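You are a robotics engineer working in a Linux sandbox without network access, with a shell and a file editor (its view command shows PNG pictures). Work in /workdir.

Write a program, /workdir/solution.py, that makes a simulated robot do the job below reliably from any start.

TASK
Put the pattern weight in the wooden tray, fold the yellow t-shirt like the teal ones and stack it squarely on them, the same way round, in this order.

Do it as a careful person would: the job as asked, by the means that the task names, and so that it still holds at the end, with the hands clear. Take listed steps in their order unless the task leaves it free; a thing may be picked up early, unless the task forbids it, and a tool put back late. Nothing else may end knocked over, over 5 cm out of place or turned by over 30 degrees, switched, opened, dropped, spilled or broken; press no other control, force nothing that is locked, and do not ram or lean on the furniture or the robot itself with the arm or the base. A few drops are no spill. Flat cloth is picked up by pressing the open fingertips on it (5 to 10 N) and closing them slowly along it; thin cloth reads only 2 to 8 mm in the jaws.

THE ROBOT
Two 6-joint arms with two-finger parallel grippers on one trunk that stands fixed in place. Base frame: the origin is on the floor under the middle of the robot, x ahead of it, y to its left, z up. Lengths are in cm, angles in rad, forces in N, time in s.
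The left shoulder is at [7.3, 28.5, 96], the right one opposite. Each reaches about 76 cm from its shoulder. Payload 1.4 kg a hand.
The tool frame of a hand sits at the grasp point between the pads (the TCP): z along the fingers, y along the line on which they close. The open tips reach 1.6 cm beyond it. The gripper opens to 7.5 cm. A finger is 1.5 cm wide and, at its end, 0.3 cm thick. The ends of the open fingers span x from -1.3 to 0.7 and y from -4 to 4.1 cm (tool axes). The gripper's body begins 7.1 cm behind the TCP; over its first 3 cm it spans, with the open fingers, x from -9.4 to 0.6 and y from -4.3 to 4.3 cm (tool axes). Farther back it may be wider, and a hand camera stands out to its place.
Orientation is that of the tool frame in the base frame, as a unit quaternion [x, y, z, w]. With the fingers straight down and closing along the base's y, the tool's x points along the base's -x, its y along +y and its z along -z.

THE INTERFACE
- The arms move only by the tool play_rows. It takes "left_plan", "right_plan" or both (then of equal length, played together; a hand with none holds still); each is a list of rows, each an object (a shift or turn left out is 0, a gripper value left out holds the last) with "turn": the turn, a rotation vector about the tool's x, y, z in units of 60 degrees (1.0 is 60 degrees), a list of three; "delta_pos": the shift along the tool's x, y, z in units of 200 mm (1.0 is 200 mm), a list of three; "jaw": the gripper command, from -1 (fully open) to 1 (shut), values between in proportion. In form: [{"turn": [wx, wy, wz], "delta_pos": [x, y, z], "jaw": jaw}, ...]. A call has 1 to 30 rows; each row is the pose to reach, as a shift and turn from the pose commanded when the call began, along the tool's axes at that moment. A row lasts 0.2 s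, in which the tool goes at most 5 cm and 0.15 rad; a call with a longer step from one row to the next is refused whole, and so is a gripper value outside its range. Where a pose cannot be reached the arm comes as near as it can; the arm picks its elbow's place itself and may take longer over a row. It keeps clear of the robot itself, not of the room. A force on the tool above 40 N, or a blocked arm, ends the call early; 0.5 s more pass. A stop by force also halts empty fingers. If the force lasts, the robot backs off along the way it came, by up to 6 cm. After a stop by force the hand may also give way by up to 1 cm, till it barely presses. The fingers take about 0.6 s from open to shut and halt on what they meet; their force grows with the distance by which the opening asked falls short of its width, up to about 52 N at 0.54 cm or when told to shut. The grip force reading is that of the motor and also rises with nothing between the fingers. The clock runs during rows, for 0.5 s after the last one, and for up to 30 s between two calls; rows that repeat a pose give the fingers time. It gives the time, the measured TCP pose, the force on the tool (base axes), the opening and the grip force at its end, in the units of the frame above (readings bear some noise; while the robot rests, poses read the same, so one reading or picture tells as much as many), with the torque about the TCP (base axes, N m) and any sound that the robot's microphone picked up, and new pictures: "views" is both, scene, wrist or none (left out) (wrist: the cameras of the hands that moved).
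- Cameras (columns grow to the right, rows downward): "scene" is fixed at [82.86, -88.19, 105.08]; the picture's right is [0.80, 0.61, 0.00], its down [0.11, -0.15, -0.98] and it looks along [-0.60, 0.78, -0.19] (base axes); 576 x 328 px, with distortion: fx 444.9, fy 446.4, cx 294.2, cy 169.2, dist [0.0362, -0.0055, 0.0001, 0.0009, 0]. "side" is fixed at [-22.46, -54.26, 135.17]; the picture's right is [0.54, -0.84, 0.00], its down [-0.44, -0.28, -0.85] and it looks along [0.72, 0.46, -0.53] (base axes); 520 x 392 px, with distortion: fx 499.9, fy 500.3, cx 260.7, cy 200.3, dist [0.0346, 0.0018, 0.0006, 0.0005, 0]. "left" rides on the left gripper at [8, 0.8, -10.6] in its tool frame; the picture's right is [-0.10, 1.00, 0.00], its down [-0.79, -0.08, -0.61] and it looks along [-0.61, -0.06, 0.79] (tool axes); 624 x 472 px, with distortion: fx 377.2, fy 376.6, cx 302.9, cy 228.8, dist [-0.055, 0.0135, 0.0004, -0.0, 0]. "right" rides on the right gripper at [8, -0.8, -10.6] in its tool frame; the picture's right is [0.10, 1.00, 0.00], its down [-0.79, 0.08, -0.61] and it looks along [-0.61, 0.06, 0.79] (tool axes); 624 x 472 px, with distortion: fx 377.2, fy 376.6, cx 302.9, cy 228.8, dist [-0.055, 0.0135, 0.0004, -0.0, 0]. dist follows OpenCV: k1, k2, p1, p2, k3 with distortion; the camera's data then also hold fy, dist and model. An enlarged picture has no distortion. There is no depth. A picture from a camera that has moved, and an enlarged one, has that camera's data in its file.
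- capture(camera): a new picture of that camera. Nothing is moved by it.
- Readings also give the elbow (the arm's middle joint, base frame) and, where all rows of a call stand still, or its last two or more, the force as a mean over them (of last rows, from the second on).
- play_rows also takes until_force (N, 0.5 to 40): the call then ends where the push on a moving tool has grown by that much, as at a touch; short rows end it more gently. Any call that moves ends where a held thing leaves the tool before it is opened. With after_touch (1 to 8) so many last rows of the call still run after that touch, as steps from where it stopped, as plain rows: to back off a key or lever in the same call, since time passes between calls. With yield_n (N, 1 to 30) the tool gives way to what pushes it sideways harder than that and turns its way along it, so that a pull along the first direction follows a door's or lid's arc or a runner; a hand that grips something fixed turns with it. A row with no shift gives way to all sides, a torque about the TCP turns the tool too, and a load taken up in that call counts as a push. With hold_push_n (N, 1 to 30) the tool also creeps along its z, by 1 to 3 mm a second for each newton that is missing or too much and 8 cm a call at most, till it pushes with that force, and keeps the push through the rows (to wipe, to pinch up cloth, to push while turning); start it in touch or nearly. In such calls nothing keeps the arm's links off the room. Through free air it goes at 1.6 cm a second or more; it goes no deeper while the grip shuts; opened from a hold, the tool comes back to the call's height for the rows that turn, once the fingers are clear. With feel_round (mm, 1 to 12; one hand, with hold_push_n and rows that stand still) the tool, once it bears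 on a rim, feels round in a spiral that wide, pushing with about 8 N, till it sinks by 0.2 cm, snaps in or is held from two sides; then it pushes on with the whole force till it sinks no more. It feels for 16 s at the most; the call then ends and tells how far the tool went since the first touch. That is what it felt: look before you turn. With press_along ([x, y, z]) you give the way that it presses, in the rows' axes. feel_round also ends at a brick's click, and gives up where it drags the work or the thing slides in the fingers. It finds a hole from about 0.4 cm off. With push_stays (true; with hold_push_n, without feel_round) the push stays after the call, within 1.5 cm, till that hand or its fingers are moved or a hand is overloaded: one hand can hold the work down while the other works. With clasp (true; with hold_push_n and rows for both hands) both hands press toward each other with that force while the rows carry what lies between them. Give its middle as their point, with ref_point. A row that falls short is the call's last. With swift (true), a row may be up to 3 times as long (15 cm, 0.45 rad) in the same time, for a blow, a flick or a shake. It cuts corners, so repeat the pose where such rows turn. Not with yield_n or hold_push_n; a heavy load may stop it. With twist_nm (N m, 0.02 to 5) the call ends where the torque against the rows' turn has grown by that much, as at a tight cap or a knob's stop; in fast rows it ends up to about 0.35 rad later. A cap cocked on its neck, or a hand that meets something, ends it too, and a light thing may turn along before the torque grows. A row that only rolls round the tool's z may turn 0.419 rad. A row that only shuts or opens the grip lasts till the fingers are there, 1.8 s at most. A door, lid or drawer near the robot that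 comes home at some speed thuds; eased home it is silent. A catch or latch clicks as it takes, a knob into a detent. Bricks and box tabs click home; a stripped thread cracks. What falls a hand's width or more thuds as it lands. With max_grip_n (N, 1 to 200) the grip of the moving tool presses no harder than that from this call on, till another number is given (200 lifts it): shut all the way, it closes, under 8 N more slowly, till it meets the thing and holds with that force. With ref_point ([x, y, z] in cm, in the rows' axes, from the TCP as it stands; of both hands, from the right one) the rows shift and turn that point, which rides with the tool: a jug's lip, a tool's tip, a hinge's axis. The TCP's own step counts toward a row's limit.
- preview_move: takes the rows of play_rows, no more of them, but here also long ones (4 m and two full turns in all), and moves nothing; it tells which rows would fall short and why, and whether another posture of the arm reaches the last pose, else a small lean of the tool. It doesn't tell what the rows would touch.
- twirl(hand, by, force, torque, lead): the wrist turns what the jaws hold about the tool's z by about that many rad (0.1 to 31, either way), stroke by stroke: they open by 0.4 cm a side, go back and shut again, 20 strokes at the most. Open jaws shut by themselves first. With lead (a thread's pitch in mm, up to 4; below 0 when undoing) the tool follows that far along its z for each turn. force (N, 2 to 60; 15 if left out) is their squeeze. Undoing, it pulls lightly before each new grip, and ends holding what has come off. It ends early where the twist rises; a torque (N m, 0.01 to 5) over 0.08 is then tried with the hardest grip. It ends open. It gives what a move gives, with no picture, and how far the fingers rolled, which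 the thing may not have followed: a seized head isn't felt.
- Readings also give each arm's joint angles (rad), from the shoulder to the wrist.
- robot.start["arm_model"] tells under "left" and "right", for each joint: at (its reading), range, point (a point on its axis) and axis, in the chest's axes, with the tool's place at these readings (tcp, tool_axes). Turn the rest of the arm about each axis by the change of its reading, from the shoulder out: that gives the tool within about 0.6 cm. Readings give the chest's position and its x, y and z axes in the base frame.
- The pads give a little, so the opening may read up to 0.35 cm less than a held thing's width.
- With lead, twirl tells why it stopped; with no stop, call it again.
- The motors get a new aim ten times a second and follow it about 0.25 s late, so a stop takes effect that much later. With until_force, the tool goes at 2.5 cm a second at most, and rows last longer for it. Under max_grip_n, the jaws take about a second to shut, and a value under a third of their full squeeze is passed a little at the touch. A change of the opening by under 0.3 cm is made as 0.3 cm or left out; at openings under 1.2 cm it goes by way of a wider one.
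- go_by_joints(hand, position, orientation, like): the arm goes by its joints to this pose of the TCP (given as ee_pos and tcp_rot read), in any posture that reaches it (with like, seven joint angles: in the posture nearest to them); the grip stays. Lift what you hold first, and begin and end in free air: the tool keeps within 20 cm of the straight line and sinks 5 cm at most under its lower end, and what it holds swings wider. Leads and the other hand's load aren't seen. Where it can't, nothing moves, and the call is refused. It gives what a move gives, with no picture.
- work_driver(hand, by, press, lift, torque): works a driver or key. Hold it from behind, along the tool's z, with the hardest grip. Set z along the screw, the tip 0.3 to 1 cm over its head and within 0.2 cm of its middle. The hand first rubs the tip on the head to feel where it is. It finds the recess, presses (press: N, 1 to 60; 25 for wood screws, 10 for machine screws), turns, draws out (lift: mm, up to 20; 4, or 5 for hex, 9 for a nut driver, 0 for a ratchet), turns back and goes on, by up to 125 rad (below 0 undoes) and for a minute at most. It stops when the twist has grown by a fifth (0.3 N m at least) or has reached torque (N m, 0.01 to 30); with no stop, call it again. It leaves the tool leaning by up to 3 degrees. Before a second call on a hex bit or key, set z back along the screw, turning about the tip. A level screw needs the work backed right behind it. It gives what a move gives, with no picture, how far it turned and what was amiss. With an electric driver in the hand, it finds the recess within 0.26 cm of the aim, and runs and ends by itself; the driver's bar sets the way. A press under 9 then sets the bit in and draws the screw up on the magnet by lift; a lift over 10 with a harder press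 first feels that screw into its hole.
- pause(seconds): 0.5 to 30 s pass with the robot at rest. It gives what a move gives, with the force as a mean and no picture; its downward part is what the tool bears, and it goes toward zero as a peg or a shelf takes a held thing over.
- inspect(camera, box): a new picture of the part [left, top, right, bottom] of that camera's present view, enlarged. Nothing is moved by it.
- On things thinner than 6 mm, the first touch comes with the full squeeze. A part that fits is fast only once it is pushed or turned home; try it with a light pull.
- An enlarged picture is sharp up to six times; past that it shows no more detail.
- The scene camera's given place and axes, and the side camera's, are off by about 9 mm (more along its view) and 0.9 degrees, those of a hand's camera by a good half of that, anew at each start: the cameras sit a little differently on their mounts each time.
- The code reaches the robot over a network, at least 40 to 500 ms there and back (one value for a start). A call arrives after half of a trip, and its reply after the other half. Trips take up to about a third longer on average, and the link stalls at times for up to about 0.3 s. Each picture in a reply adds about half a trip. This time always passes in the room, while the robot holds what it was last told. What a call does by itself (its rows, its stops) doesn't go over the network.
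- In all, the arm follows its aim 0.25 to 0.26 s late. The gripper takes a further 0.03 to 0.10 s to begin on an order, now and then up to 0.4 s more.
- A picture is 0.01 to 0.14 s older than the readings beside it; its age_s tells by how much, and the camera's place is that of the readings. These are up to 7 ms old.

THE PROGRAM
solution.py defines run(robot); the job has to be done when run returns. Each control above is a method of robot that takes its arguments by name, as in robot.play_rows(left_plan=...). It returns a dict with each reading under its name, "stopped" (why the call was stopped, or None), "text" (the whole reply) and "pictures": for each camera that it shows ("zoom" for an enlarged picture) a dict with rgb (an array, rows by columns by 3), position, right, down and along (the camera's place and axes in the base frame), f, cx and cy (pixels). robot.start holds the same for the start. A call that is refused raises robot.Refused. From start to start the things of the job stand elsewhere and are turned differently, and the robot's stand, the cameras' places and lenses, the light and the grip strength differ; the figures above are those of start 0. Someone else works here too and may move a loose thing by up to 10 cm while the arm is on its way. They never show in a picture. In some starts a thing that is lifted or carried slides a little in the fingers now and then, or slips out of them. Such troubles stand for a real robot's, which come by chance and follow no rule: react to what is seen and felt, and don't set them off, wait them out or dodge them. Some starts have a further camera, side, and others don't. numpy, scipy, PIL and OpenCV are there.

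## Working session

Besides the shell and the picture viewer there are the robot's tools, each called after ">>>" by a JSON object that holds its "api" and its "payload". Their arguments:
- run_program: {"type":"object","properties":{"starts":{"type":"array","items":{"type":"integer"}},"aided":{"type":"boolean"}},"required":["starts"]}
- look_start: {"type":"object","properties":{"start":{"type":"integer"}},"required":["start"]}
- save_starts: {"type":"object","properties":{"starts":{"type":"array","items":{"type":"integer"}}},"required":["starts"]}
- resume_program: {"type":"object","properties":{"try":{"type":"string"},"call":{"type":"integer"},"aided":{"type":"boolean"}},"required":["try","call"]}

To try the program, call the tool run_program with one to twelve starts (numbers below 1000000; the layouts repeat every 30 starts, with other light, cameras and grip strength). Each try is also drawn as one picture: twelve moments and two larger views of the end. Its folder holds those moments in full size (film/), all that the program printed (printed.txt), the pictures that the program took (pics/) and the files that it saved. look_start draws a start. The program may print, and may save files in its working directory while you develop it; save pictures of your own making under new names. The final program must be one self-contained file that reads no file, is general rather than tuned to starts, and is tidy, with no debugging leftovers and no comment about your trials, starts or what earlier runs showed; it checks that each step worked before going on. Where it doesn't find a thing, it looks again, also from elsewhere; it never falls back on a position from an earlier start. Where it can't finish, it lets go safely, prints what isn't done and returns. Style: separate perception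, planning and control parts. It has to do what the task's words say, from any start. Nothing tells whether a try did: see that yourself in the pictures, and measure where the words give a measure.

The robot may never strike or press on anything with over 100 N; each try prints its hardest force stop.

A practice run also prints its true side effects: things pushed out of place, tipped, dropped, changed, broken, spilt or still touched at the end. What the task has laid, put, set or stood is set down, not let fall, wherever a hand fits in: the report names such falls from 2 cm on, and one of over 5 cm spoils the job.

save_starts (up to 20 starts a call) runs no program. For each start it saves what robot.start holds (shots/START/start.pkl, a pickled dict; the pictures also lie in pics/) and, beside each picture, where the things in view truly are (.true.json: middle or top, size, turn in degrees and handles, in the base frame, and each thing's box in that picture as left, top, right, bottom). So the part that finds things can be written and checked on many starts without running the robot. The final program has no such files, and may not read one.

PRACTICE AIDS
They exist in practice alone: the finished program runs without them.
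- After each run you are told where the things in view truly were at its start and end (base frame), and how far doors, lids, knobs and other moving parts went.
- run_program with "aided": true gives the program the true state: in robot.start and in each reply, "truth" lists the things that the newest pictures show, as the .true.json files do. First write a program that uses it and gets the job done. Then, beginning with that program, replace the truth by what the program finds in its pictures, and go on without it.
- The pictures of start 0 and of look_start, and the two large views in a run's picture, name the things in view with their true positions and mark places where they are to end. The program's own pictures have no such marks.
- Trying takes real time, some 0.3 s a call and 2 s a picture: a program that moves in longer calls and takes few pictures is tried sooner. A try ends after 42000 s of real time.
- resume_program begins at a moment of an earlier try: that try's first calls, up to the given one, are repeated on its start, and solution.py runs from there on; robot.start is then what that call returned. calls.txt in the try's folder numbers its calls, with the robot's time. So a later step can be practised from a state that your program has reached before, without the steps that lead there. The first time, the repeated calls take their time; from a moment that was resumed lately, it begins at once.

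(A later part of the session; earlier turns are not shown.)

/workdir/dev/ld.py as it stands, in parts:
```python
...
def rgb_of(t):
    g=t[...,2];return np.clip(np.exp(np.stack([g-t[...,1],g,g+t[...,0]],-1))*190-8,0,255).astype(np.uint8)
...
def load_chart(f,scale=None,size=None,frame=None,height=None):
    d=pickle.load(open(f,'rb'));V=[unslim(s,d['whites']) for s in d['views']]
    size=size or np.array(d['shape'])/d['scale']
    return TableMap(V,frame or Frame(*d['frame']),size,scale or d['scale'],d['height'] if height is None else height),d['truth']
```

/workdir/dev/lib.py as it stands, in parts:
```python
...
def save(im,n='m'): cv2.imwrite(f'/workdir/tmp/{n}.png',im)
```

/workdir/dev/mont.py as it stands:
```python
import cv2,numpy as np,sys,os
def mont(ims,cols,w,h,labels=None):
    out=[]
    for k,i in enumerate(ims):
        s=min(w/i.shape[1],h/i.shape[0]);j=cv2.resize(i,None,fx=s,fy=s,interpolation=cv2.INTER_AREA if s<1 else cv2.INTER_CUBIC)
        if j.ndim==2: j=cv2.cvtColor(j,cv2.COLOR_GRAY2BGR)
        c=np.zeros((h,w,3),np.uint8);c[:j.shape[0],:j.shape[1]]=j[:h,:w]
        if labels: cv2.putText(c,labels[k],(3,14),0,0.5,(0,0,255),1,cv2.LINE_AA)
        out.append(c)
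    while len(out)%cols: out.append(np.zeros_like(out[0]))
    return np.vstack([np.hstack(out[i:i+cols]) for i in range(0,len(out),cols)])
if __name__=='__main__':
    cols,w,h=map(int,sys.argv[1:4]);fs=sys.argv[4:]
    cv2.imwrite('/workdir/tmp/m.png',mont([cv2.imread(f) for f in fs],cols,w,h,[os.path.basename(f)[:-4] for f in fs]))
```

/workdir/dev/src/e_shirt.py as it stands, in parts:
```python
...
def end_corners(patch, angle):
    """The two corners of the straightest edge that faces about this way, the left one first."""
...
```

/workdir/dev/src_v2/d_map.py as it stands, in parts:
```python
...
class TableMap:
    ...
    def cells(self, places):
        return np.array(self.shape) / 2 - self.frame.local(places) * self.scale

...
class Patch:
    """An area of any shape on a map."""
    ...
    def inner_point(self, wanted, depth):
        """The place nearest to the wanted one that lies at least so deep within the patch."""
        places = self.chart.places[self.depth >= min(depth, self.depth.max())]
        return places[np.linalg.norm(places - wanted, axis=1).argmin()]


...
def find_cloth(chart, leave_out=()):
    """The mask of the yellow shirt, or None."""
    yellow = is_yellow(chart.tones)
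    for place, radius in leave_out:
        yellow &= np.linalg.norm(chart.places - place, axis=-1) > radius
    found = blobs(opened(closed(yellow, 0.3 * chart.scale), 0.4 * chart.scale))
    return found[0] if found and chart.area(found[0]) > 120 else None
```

```bash
cd /workdir/dev; cat x7.py; cat ld.py lib.py ed.py; grep -h "LOOK" ../runs/017_start25/log.txt ../runs/017_start7/log.txt | cut -c1-90; python3 mt.py 017 'ch0[1-7]' 7 270 25 7 10 14
```

```text
def face_truth():
    t = DEV.truth.get('yellow t-shirt'); return t and 'own_corners' in t and round(cv2.contourArea(np.array(t['own_corners'], np.float32)[:, :2].copy(), True))
def teal():
    return ' '.join('%s(%.1f %.1f %.0f)' % (k[-1], *t['centre'][:2], t['yaw'] + 90) for k, t in sorted(DEV.truth.items()) if 'teal' in k)
def show(p): return {h[0]: (q.tip[:2], np.degrees(q.angles()).round().astype(int)) for h, q in p.items()}
class Cloth:
    def __init__(self, bench, P):
        self.bench, self.arms, self.reach, self.P, self.H = bench, bench.arms, bench.reach, P, ClothHands(bench)
        self.site = choose_site(bench.table, [bench.tray, bench.pile]); log('site', self.site)
        self.centre = self.site.world((19, 0)); self.res = []
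    def paint(self, F, pts=None):
        if dry(self.arms.robot): self.arms.robot.paint(F.world(PATTERN.outline if pts is None else pts))
    def look(self, tag, centre=None, radius=26, count=5, angle=None, height=0.8, hands=HANDS):
        b = self.bench
        chart = b.chart(self.centre if centre is None else centre, radius, count, height, 6, hands)
        b.cloth = Patch(chart, find_cloth(chart, [(b.weight, WEIGHT_RADIUS + 1)]))
        dump_chart(chart, tag); self.score = 0
        if angle is not None:
            self.frame, self.score = PATTERN.fit(b.cloth, angle + np.radians(np.arange(-54, 55, 6)))
            self.res.append((shirt_truth()[0], face_truth() > 0))
        log('LOOK', tag, shirt_truth(), face_truth(), 'area', round(b.cloth.area), 'score', round(self.score), getattr(self, 'frame', None))
        return b.cloth
    def take(self, places, w, rise=6.0, slack=1.2, closing=None):
        if closing is None: closing = bearing(places['left'] - places['right'])
        for k in range(4):
            poses = pinch_poses(self.reach, places, closing, slack)
            if poses is None:
                places = {h: p - 2 * heading(self.site.angle) for h, p in places.items()}; log('UNREACHABLE'); continue
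            log('PINCH', show(poses))
            try:
                self.H.pinch(poses, w, rise); return poses
            except Blocked as e:
                log('MISS', e); self.H.release(list(poses), w)
                places = {h: p + (h not in self.H.holding()) * 1.0 * unit(self.bench.cloth.middle - p) for h, p in places.items()}
        raise Unfinished('pinch')
    def limit(self, span, us, z, most, width=None):
        for u in us:
            w = span.at(self.site, u, z, width); p = self.reach.settle(w)
            if p and max(q.slant() for q in p.values()) < most: return u
        return us[-1]
    def hang(self, poses, u0, H, rise):
        span = Span(poses); span.width = max(span.width - 0.5, 16)
        self.arms.glide([shifted(poses, rise * UP), span.at(self.site, u0, H)], 35, settle=1)
        if not dry(self.arms.robot): span.width = self.H.stretch(lambda d: span.at(self.site, u0, H, d), span.width)
        log('HANG', span.width, DEV.truth.get('yellow t-shirt', {}).get('own_corners'))
        return span
    def relay(self, places, drag, drop, heap=False, near=None, slack=1.2):
        P = self.P; poses = self.take(places, P['w'], 10.0 if heap else 6.0, 0.5 if heap else slack); span = Span(poses); H = drop + 4
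        edge = -self.bench.table.local(self.site.origin)[0]
        if drag:
            u1 = self.limit(span, np.arange(38.5 - drop if near is None else near, 12, 0.5), 0, 0.4)
            u0 = self.limit(span, np.arange(u1 + drop + P['over'], 20, -1.0), H, 1.45)
        else:
            u1 = self.limit(span, np.arange(drop, 20, -0.5), 0, 0.72)
            u0 = self.limit(span, np.arange(max(u1 - drop - P['over'], edge - 3), 10, 1.0), H, 1.0)
        log('LAY', u0, u1, H)
        span = self.hang(poses, u0, H, 10 if heap else 4); s = np.sign(u1 - u0)
        self.arms.glide([span.at(self.site, u, z) for u, z in ((u0 + s * 0.5, drop + 1), (u1 - s * 2.5, 1.5), (u1, 0.0))], P['v'], settle=1)
        self.H.release(HANDS, P['w'])
    def twist(self, places, drop):
        P = self.P; poses = self.take(places, P['w']); span = Span(poses); H = drop + 2; S = self.site
        spot = np.array([max(44, self.bench.table.origin[0] + 15), np.clip(S.world((15, 0))[1] + 3, -6, 6)])
        def st(shift, a, z):
            w = span.at(Frame(spot + shift, a), 0, z); return {h: Pose(p.tip, outward(h, p.tip)) for h, p in w.items()}
        span.width = max(span.width - 1.5, 19); a = P['ta']
        self.arms.glide([shifted(poses, 4 * UP), st((4, -14), 0.3 * a, H)], 35)
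        self.arms.glide([st((3, -13), 0.55 * a, 22), st((0, -9), 0.85 * a, 11), st((0, -2), a, 1.5), st((0, 0), a, 0)], 30, settle=1)
        tips = {other_hand(h): self.arms.tip(h)[:2] for h in HANDS}
        self.H.release(HANDS, P['w'])
        if P.get('tlook'): self.look('twist', spot, 20, 3)
        else: self.arms.rest()
        return tips
    def corner(self, F, along, y, w, limit, ins=1.2, mid=19.0, out=-0.4):
        c = self.bench.cloth; x, side = along * heading(F.angle), np.sign(y) * heading(F.angle + math.pi / 2)
        start = c.exit(F.world((mid, y)), x, 24) - ins * x
        return c.exit(start, side, limit) - (w / 2 - out - 0.8) * side
    def two(self, pts): return dict(zip(HANDS, sorted(pts, key=lambda p: -self.site.local(p)[1])))
    def hem(self): return self.two([self.corner(self.frame, -1, s * 10.5, self.P['w'], 7) for s in (1, -1)])
    def shoulders(self): return self.two([self.corner(self.frame, 1, s * self.P['sy'], self.P['w'], 3.5, 1.3, 26) for s in (1, -1)])
    def fold_in(self, s, xs, line):
        """pinch the outline at these places along the shirt, and mirror them in the fold line"""
        F, c, w, P = self.frame, self.bench.cloth, self.P['wf'], self.P; side = s * heading(F.angle + math.pi / 2); opts = []
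        for back in (0, 2, 4, 6, 8):
            pts = [c.exit(F.world((x + (back if x < 8 else 0), s * 6)), side, 18) - (w / 2 - P['out']) * side for x in xs]
            goals = [F.world((x, s * (2 * line - (y - w / 2) + 0.3))) for x, y in F.local(pts) * (1, s)]
            for hands in itertools.permutations(HANDS, len(xs)):
                poses = pinch_poses(self.reach, dict(zip(hands, pts)), bearing(side), 1.6)
                ends = poses and self.reach.settle({h: Pose(at_height(g, 1), poses[h].yaw, poses[h].tilt) for h, g in zip(hands, goals)})
                if ends: opts.append((sum(abs(p.tilt) + 3 * abs(p.lean) + 2 * abs(wrap(p.yaw + math.pi / 2 - bearing(side), math.pi)) + 0.003 * reach_distance(h, p.tip) for d in (poses, ends) for h, p in d.items()), poses, dict(zip(hands, goals))))
            if opts: break
        if not opts or (len(xs) == 2 and min(o[0] for o in opts) > 6.5): log('NOFOLD', xs, [o[0] for o in opts]); return False
        cost, poses, goals = min(opts, key=lambda o: o[0]); log('FOLD', s, xs, cost, F.local(pts).tolist(), show(poses))
        try:
            self.H.pinch(poses, w); self.H.swing_over(poses, goals, 1.0, P['lean'], 16)
        except Blocked as e:
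            log('MISS', e); self.bench.let_go(); self.arms.rest(); return False
        self.H.release(list(poses), 2.0); return True
    def sides(self):
        P, F = self.P, self.frame; c = self.bench.cloth
        hem = {s: F.local(c.exit(F.world((19, s * 10.5)), -heading(F.angle), 24))[0] + P['hin'] for s in (1, -1)}
        for s in (1, -1):
            if not (P.get('both') and self.fold_in(s, [P['sx'], hem[s]], P['line'])): self.fold_in(s, [P['sx']], P['line']); hem[s] = [hem[s]]
        self.look('s1', radius=23, count=3)
        for s in (1, -1):
            if isinstance(hem[s], list): self.fold_in(s, hem[s], P['line'] - 0.3)
        self.paint(F, [(0, 9), (36, 9), (38.5, 4), (38.5, -4), (36, -9), (0, -9)])
        for k in range(2):
            c = self.look('strip', radius=23, count=3); L = F.local(c.outline); done = True
            for s in (1, -1):
                x, y = (L * (1, s))[np.argmax(L[:, 1] * s)]; log('worst', s, x, y)
                if y > P['line'] + 2.3 and k < 1: self.fold_in(s, [np.clip(x, 2, 33)], P['line']); done = False
            if done: break
    def half(self):
        F, w, P = self.frame, 3.0, self.P; L = F.local(self.bench.cloth.outline); ends = np.percentile(L[:, 0], [1, 99]); fold = ends[1] - 19.6
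        mid = np.mean(np.percentile(L[(L[:, 0] > 8) & (L[:, 0] < 30), 1], [10, 90])); log('strip', ends, mid)
        x = heading(F.angle); pts = [self.bench.cloth.exit(F.world((26, s * P['hy'])), x, 24) - 1.2 * x for s in (1, -1)]
        poses = self.take(self.two(pts), w)
        goals = {h: F.world((2 * fold - F.local(p.tip[:2])[0] + 1.5, F.local(p.tip[:2])[1])) for h, p in poses.items()}
        for k in range(8):
            if self.reach.settle({h: Pose(at_height(goals[h], 2.5), p.yaw, 0.5, p.lean) for h, p in poses.items()}): break
            goals = {h: g + x for h, g in goals.items()}; log('SHORT')
        self.H.swing_over(poses, goals, 2.5, 0.0, 22); self.H.release(HANDS, 3.0)
        return F.world((fold - 9.5, mid))
    def see_pile(self, guess, loaded=False, count=2):
        b = self.bench; ch = b.chart(guess.origin, 13, count, 6.0 if loaded else 3.6, 6, ('right',))
        if dry(self.arms.robot): return guess
        mask = blobs(opened(is_teal(ch.tones) | is_yellow(ch.tones), 1.2 * ch.scale))[0] if loaded else find_teal(ch)
        box = square_up(ch.outline(mask), guess.angle); log('SEE', box.frame.origin, round(math.degrees(box.frame.angle)), box.size, teal())
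        if loaded: dump_chart(ch, 'ride')
        return box.frame
    def slide_pile(self, F, miss, lead, tol, obstacles, loaded=False):
        b, arms = self.bench, self.arms; pu = Pusher(self.reach, 'right', lead); right = b.table.local(self.home.origin)[1] - 8
        def crowding(states, touch):
            found = [8 - b.table.local(states[..., :2])[..., 0], 27 - touch[..., 0], right - b.table.local(states[..., :2])[..., 1]]
            for o in obstacles:
                found += [5 - o.distance(touch), 3.5 - np.min([o.distance(on_pile(states, u, v)) for u, v in itertools.product((-9.6, 0, 9.6), (-8.6, 0, 8.6))], axis=0)]
            return np.maximum(found, 0).sum(0)
        for k in range(10):
            state = np.array([*F.origin, F.angle])
            if miss(state) < tol: break
            plan = pu.plan(F, miss, crowding); log('PLAN', miss(state), [(int(s.quarter), float(s.offset), float(s.distance)) for s in plan])
            if not plan: break
            st = plan[0]; after = pu.advance(state, np.array(st.quarter), np.array(st.offset), np.array(st.distance))[0]
            rows, w = pu.rows(F, Stroke(st.quarter, st.offset, st.distance + 0.6)); log('PUSH', show(rows[0]), show(rows[-1]), 'w %.1f' % w, 'expect', after[:2], round(math.degrees(after[2])))
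            arms.rest(['left']); arms.go(shifted(rows[0], 10 * UP), w, settle=1); arms.glide(rows[:1], 14)
            arms.follow(rows[1:], settle=1); back = rows[-3]['right'].tip - rows[-1]['right'].tip
            arms.glide([shifted(rows[-1], back), shifted(rows[-1], back + 10 * UP)], 15)
            F = self.see_pile(Frame(after[:2], after[2]), loaded)
        return F
    def stack(self, packet, pile):
        P, arms = self.P, self.arms; F, size, c = packet.frame, packet.size, self.bench.cloth; w = P['wp']; x, y = heading(F.angle), heading(F.angle + math.pi / 2)
        if P['pp'] == 'side':
            pts = [c.exit(c.exit(F.world((0, s * 6)), -x) + 1.3 * x, s * y, 5) - s * (w / 2 - P['pout']) * y for s in (1, -1)]; closing = None
        else:
            pts = [c.exit(F.world((0, s * 7.0)), -x) + (w / 2 - P['pout']) * x for s in (1, -1)]; closing = F.angle
        poses = self.take(self.two(pts), w, 8.0, 2.0, closing)
        local = {h: F.local(p.tip[:2]) for h, p in poses.items()}; turn = wrap(pile.angle - F.angle); fold = -size[0] / 2
        inset = np.mean([l[0] for l in local.values()]) - fold if P['pp'] == 'side' else 0.7
        def at(G, u, z, turn):
            return {h: Pose(at_height(G.world((u, local[h][1])), z), p.yaw + turn, p.tilt, p.lean) for h, p in poses.items()}
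        end = -PILE_SIZE[0] / 2 + inset; L = 19.5; top = PILE_HEIGHT + L + 3
        u0 = next((u for u in np.arange(end + L + P['pover'], 0, -1.0) if self.reach.settle(at(pile, u, top, turn))), 0); log('STACK', u0, end, turn)
        arms.glide([shifted(poses, 3 * UP), at(F, fold + 10, 17, 0), at(F, fold + 10, top, 0)], 20, views='both')
        arms.glide([at(pile, u0, top, turn)], 20, settle=2, views='both')
        arms.glide([at(pile, u0 - 0.5, top - 3, turn), at(pile, end + 2, PILE_HEIGHT + 2.5, turn), at(pile, end, PILE_HEIGHT + P['pz'], turn)], 14, settle=1, views='both')
        self.H.release(HANDS, w)
VAR = {k: i for i, k in enumerate((6, 7, 10, 11, 14, 15, 16, 19, 21, 24, 25, 26))}
PS = [dict(tw='hem', tlook=1, both=1), dict(tw='sh', tlook=1, sx=21.5), dict(tw='sh', sy=13, pp='front'), dict(tw='hem', sx=21.5, hy=4.5, pout=1.0),
      dict(tw='sh', ta=-1.45, tlook=1, both=1, sx=24, pp='front', wp=3.0), dict(tw='hem', ta=-1.45, wf=2.0, out=0.6, sy=15), dict(tw='sh', L3=1, sx=24, wp=3.0), dict(tw='hem', L3=1, both=1, hy=7.0, pp='front', pout=1.2),
      dict(tw='sh', sy=15, v=15, lean=0.9, pz=0.0), dict(tw='hem', sx=24, lean=0.3, wp=5.0, pover=4), dict(tw='sh', tlook=1, L3=1, sx=21.5, wf=4.0, hy=4.5), dict(tw='hem', sy=13, over=8, v=35, pp='front', wp=5.0)]
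def body(robot):
    k = int(os.environ.get('K', VAR.get(DEV.layout, 0)))
    P = {**dict(w=4.0, wf=3.0, lean=0.6, hin=1.5, sx=26.0, sy=9.5, over=3, v=25, ta=1.45, out=0.4, line=8.3, hy=6.0, pp='side', wp=4.0, pout=0.5, pover=2, pz=0.5), **PS[k]}
    print(k, *PS[k].values()); log(P)
    b = Bench(robot); b.survey()
    if not dry(robot): WeightStep(b).run()
    else: robot.weight = False
    C = Cloth(b, P); S = C.site; back = Frame(S.world((38.5, 0)), S.angle + math.pi)
    cloth = C.look('heap', b.cloth.middle, 15, 3)
    C.relay(C.two([cloth.inner_point(p, 1.2) for p in far_corners(cloth)]), True, 37.5, True, -1.0)
    C.paint(Frame(S.world((34, 0)), back.angle)); C.look('r0', S.world((16, 0)), angle=back.angle)
    C.relay(C.hem(), False, 37.3); C.paint(back); C.look('r1', angle=back.angle)
    if P['tw'] == 'hem':
        C.relay(C.twist(C.hem(), 37.3), False, 37.3, slack=0.3); C.look('r2', angle=back.angle)
        C.relay(C.shoulders(), True, 34.2)
    else:
        C.relay(C.twist(C.shoulders(), 34.2), True, 34.2, slack=0.3)
    C.look('r3', angle=back.angle)
    if P.get('L3') or (not dry(robot) and shirt_truth()[0] < 0.78):
        C.relay(C.hem(), False, 37.3); C.look('r4', angle=back.angle)
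        if not dry(robot) and shirt_truth()[0] < 0.82: C.relay(C.shoulders(), True, 34.2); C.look('r5', angle=back.angle)
    print(C.res); C.sides(); m = C.half()
    C.paint(Frame(m, S.angle), [(9.5, 9), (9.5, -9), (-9.5, -9), (-9.5, 9)])
    c = C.look('half', m, 14, 3, height=2.0); packet = square_up(c.outline, C.frame.angle + math.pi); log('packet', packet)
    t = DEV.truth['folded teal t-shirt']; b.arms.rest(); t0 = teal()
    home = C.home = C.see_pile(Frame(b.pile.frame.origin, wrap(math.radians(t['yaw'] + 90))), count=3)
    pile = C.slide_pile(home, laying_miss, 0.0, 1.0, [packet, b.tray])
    C.stack(packet, pile)
    ch = b.chart(pile.origin, 14, 4, 6.0, 8); dump_chart(ch, 'laid'); b.arms.rest()
    def miss(s): return np.linalg.norm(s[..., :2] - home.origin, axis=-1) + 12 * np.abs(wrap(s[..., 2] - home.angle))
    pile = C.slide_pile(pile, miss, 0.25, 2.2, [b.tray], True)
    dump_chart(b.chart(pile.origin, 14, 3, 6.0, 8, ('right',)), 'end'); b.arms.rest(); print(t0, '>', teal())
def run(robot): devrun(robot, body)
from lib import *
import glob
def rgb_of(t):
    g=t[...,2];return np.clip(np.exp(np.stack([g-t[...,1],g,g+t[...,0]],-1))*190-8,0,255).astype(np.uint8)
def poly(im,ch,P,col,closed=True,k=1): cv2.polylines(im,[np.round(ch.cells(P)[:,::-1]*k).astype(np.int32)],closed,col,1,cv2.LINE_AA)
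def unslim(s,whites=None):
    v=View.__new__(View);v.__dict__.update(s);v.rgb=cv2.imdecode(s['jpg'],1)
    if s['free'] is not None: v.free=np.unpackbits(s['free'])[:v.rgb.shape[0]*v.rgb.shape[1]].reshape(v.rgb.shape[:2])>0
    if whites: v.tones=log_tones(v.rgb)-whites[v.hand]
    return v
def load_chart(f,scale=None,size=None,frame=None,height=None):
    d=pickle.load(open(f,'rb'));V=[unslim(s,d['whites']) for s in d['views']]
    size=size or np.array(d['shape'])/d['scale']
    return TableMap(V,frame or Frame(*d['frame']),size,scale or d['scale'],d['height'] if height is None else height),d['truth']
import glob as _g,pickle,time,json,sys,os
for _f in sorted(_g.glob('/workdir/dev/src/*.py')): exec(compile(open(_f).read(),_f,'exec'))
np.set_printoptions(precision=2,suppress=True,linewidth=170)
from mont import mont
def save(im,n='m'): cv2.imwrite(f'/workdir/tmp/{n}.png',im)
def sub(f,a,b,n=1):
    s=open(f).read(); assert a in s,(f,a); open(f,'w').write(s.replace(a,b,n))
def between(f,a,b,new):
    s=open(f).read(); i=s.index(a); j=s.index(b,i) if b else len(s); open(f,'w').write(s[:i]+new+s[j:])
LOOK heap (0.26, 7.0) -18 area 292 score 0 None
LOOK r0 (0.67, 3.8) 452 area 786 score 34 Frame(origin=array([ 49.9, -15.6]), angle=np.flo
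LOOK r1 (0.78, 3.3) 497 area 909 score 45 Frame(origin=array([64.9, -0. ]), angle=np.float
LOOK twist (0.32, 5.5) -47 area 365 score 0 Frame(origin=array([64.9, -0. ]), angle=np.flo
LOOK r3 (0.51, 4.9) -348 area 578 score 33 Frame(origin=array([55.7,  2.9]), angle=np.floa
LOOK r4 (0.76, 3.0) -418 area 882 score 64 Frame(origin=array([ 69.9, -15.3]), angle=np.fl
LOOK r5 (0.9, 3.3) -806 area 1041 score 82 Frame(origin=array([62.4, -0.8]), angle=np.floa
LOOK s1 (0.67, 5.3) -442 area 774 score 0 Frame(origin=array([62.4, -0.8]), angle=np.float
LOOK strip (0.66, 4.0) -420 area 758 score 0 Frame(origin=array([62.4, -0.8]), angle=np.fl
LOOK strip (0.52, 4.3) -231 area 601 score 0 Frame(origin=array([62.4, -0.8]), angle=np.fl
LOOK half (0.29, 5.1) -94 area 314 score 0 Frame(origin=array([62.4, -0.8]), angle=np.floa
21
```

View /workdir/tmp/m.png

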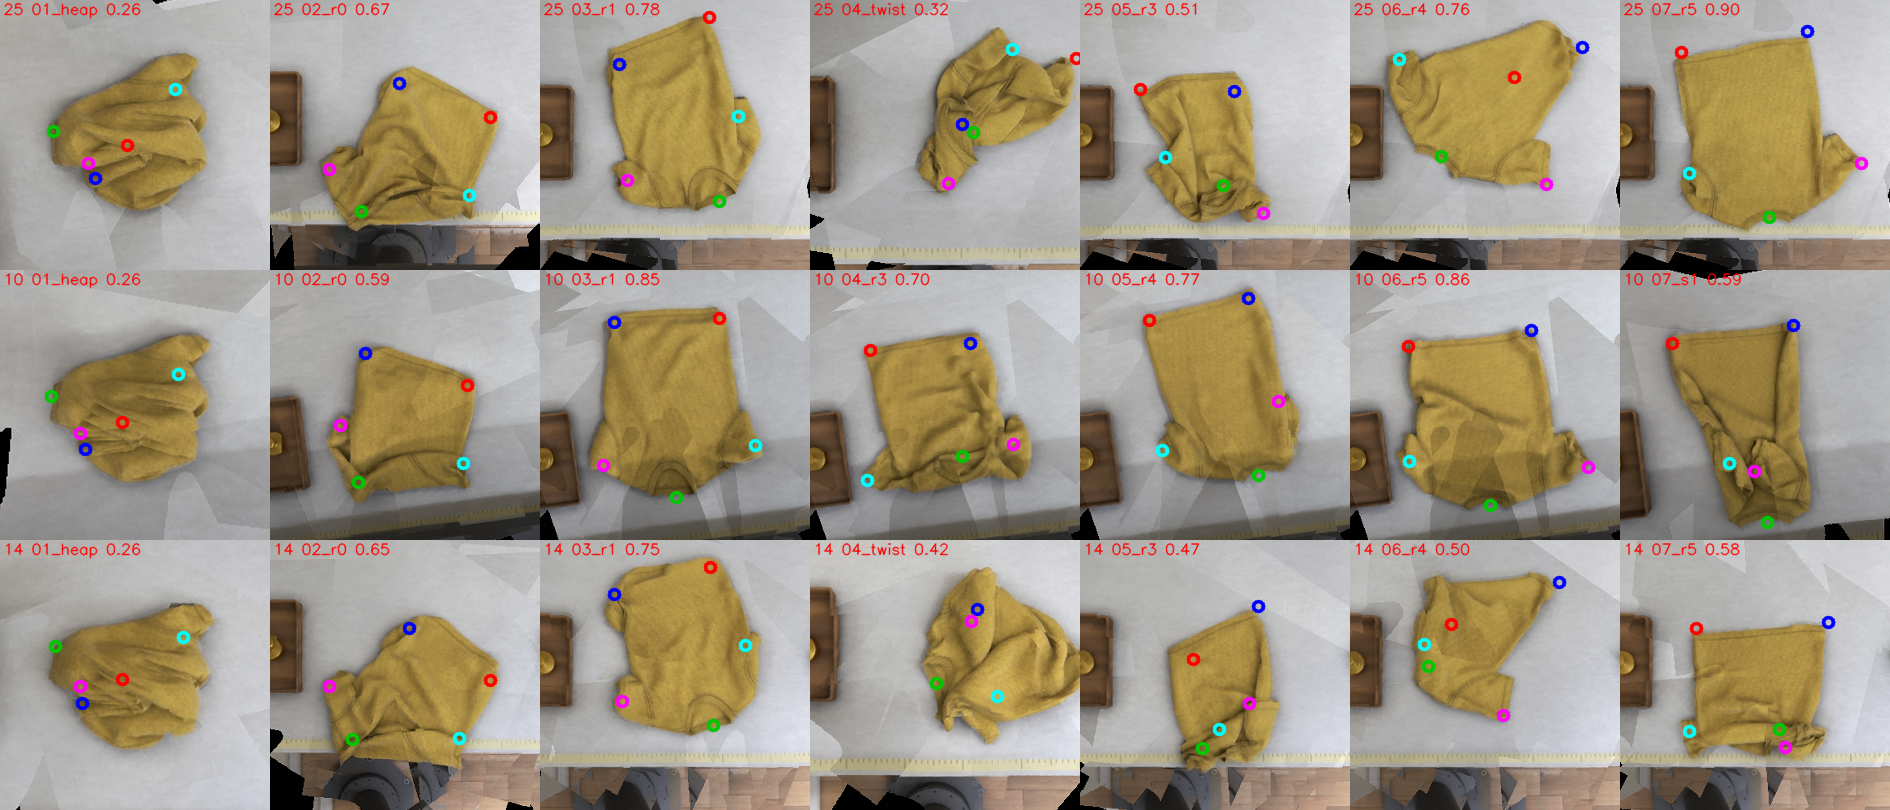

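```bash
cd /workdir/dev; cat > t14.py <<'E'
from ld import *
ims=[];lab=[]
for d in sorted(glob.glob('../runs/017_start*')):
    for f in sorted(glob.glob(d+'/ch*_r[035].pkl')):
        ch,T=load_chart(f,scale=4);p=Patch(ch,find_cloth(ch));t=T['yellow t-shirt']
        P=[p.inner_point(q,1.3) for q in end_corners(p,ch.frame.angle)];im=rgb_of(ch.tones)
        for q in t['own_corners'][:2]: cv2.circle(im,np.round(ch.cells(q[:2])[::-1]).astype(int).tolist(),4,(0,0,255),1,cv2.LINE_AA)
        for q in P: cv2.drawMarker(im,np.round(ch.cells(q)[::-1]).astype(int).tolist(),(0,0,0),cv2.MARKER_TILTED_CROSS,8,2)
        ims.append(im[15:-15,15:-15]);lab.append(d.split('start')[1]+f[-7:-4])
save(mont(ims,8,226,226,lab))
E
python3 t14.py
```

```text
(no output)
```

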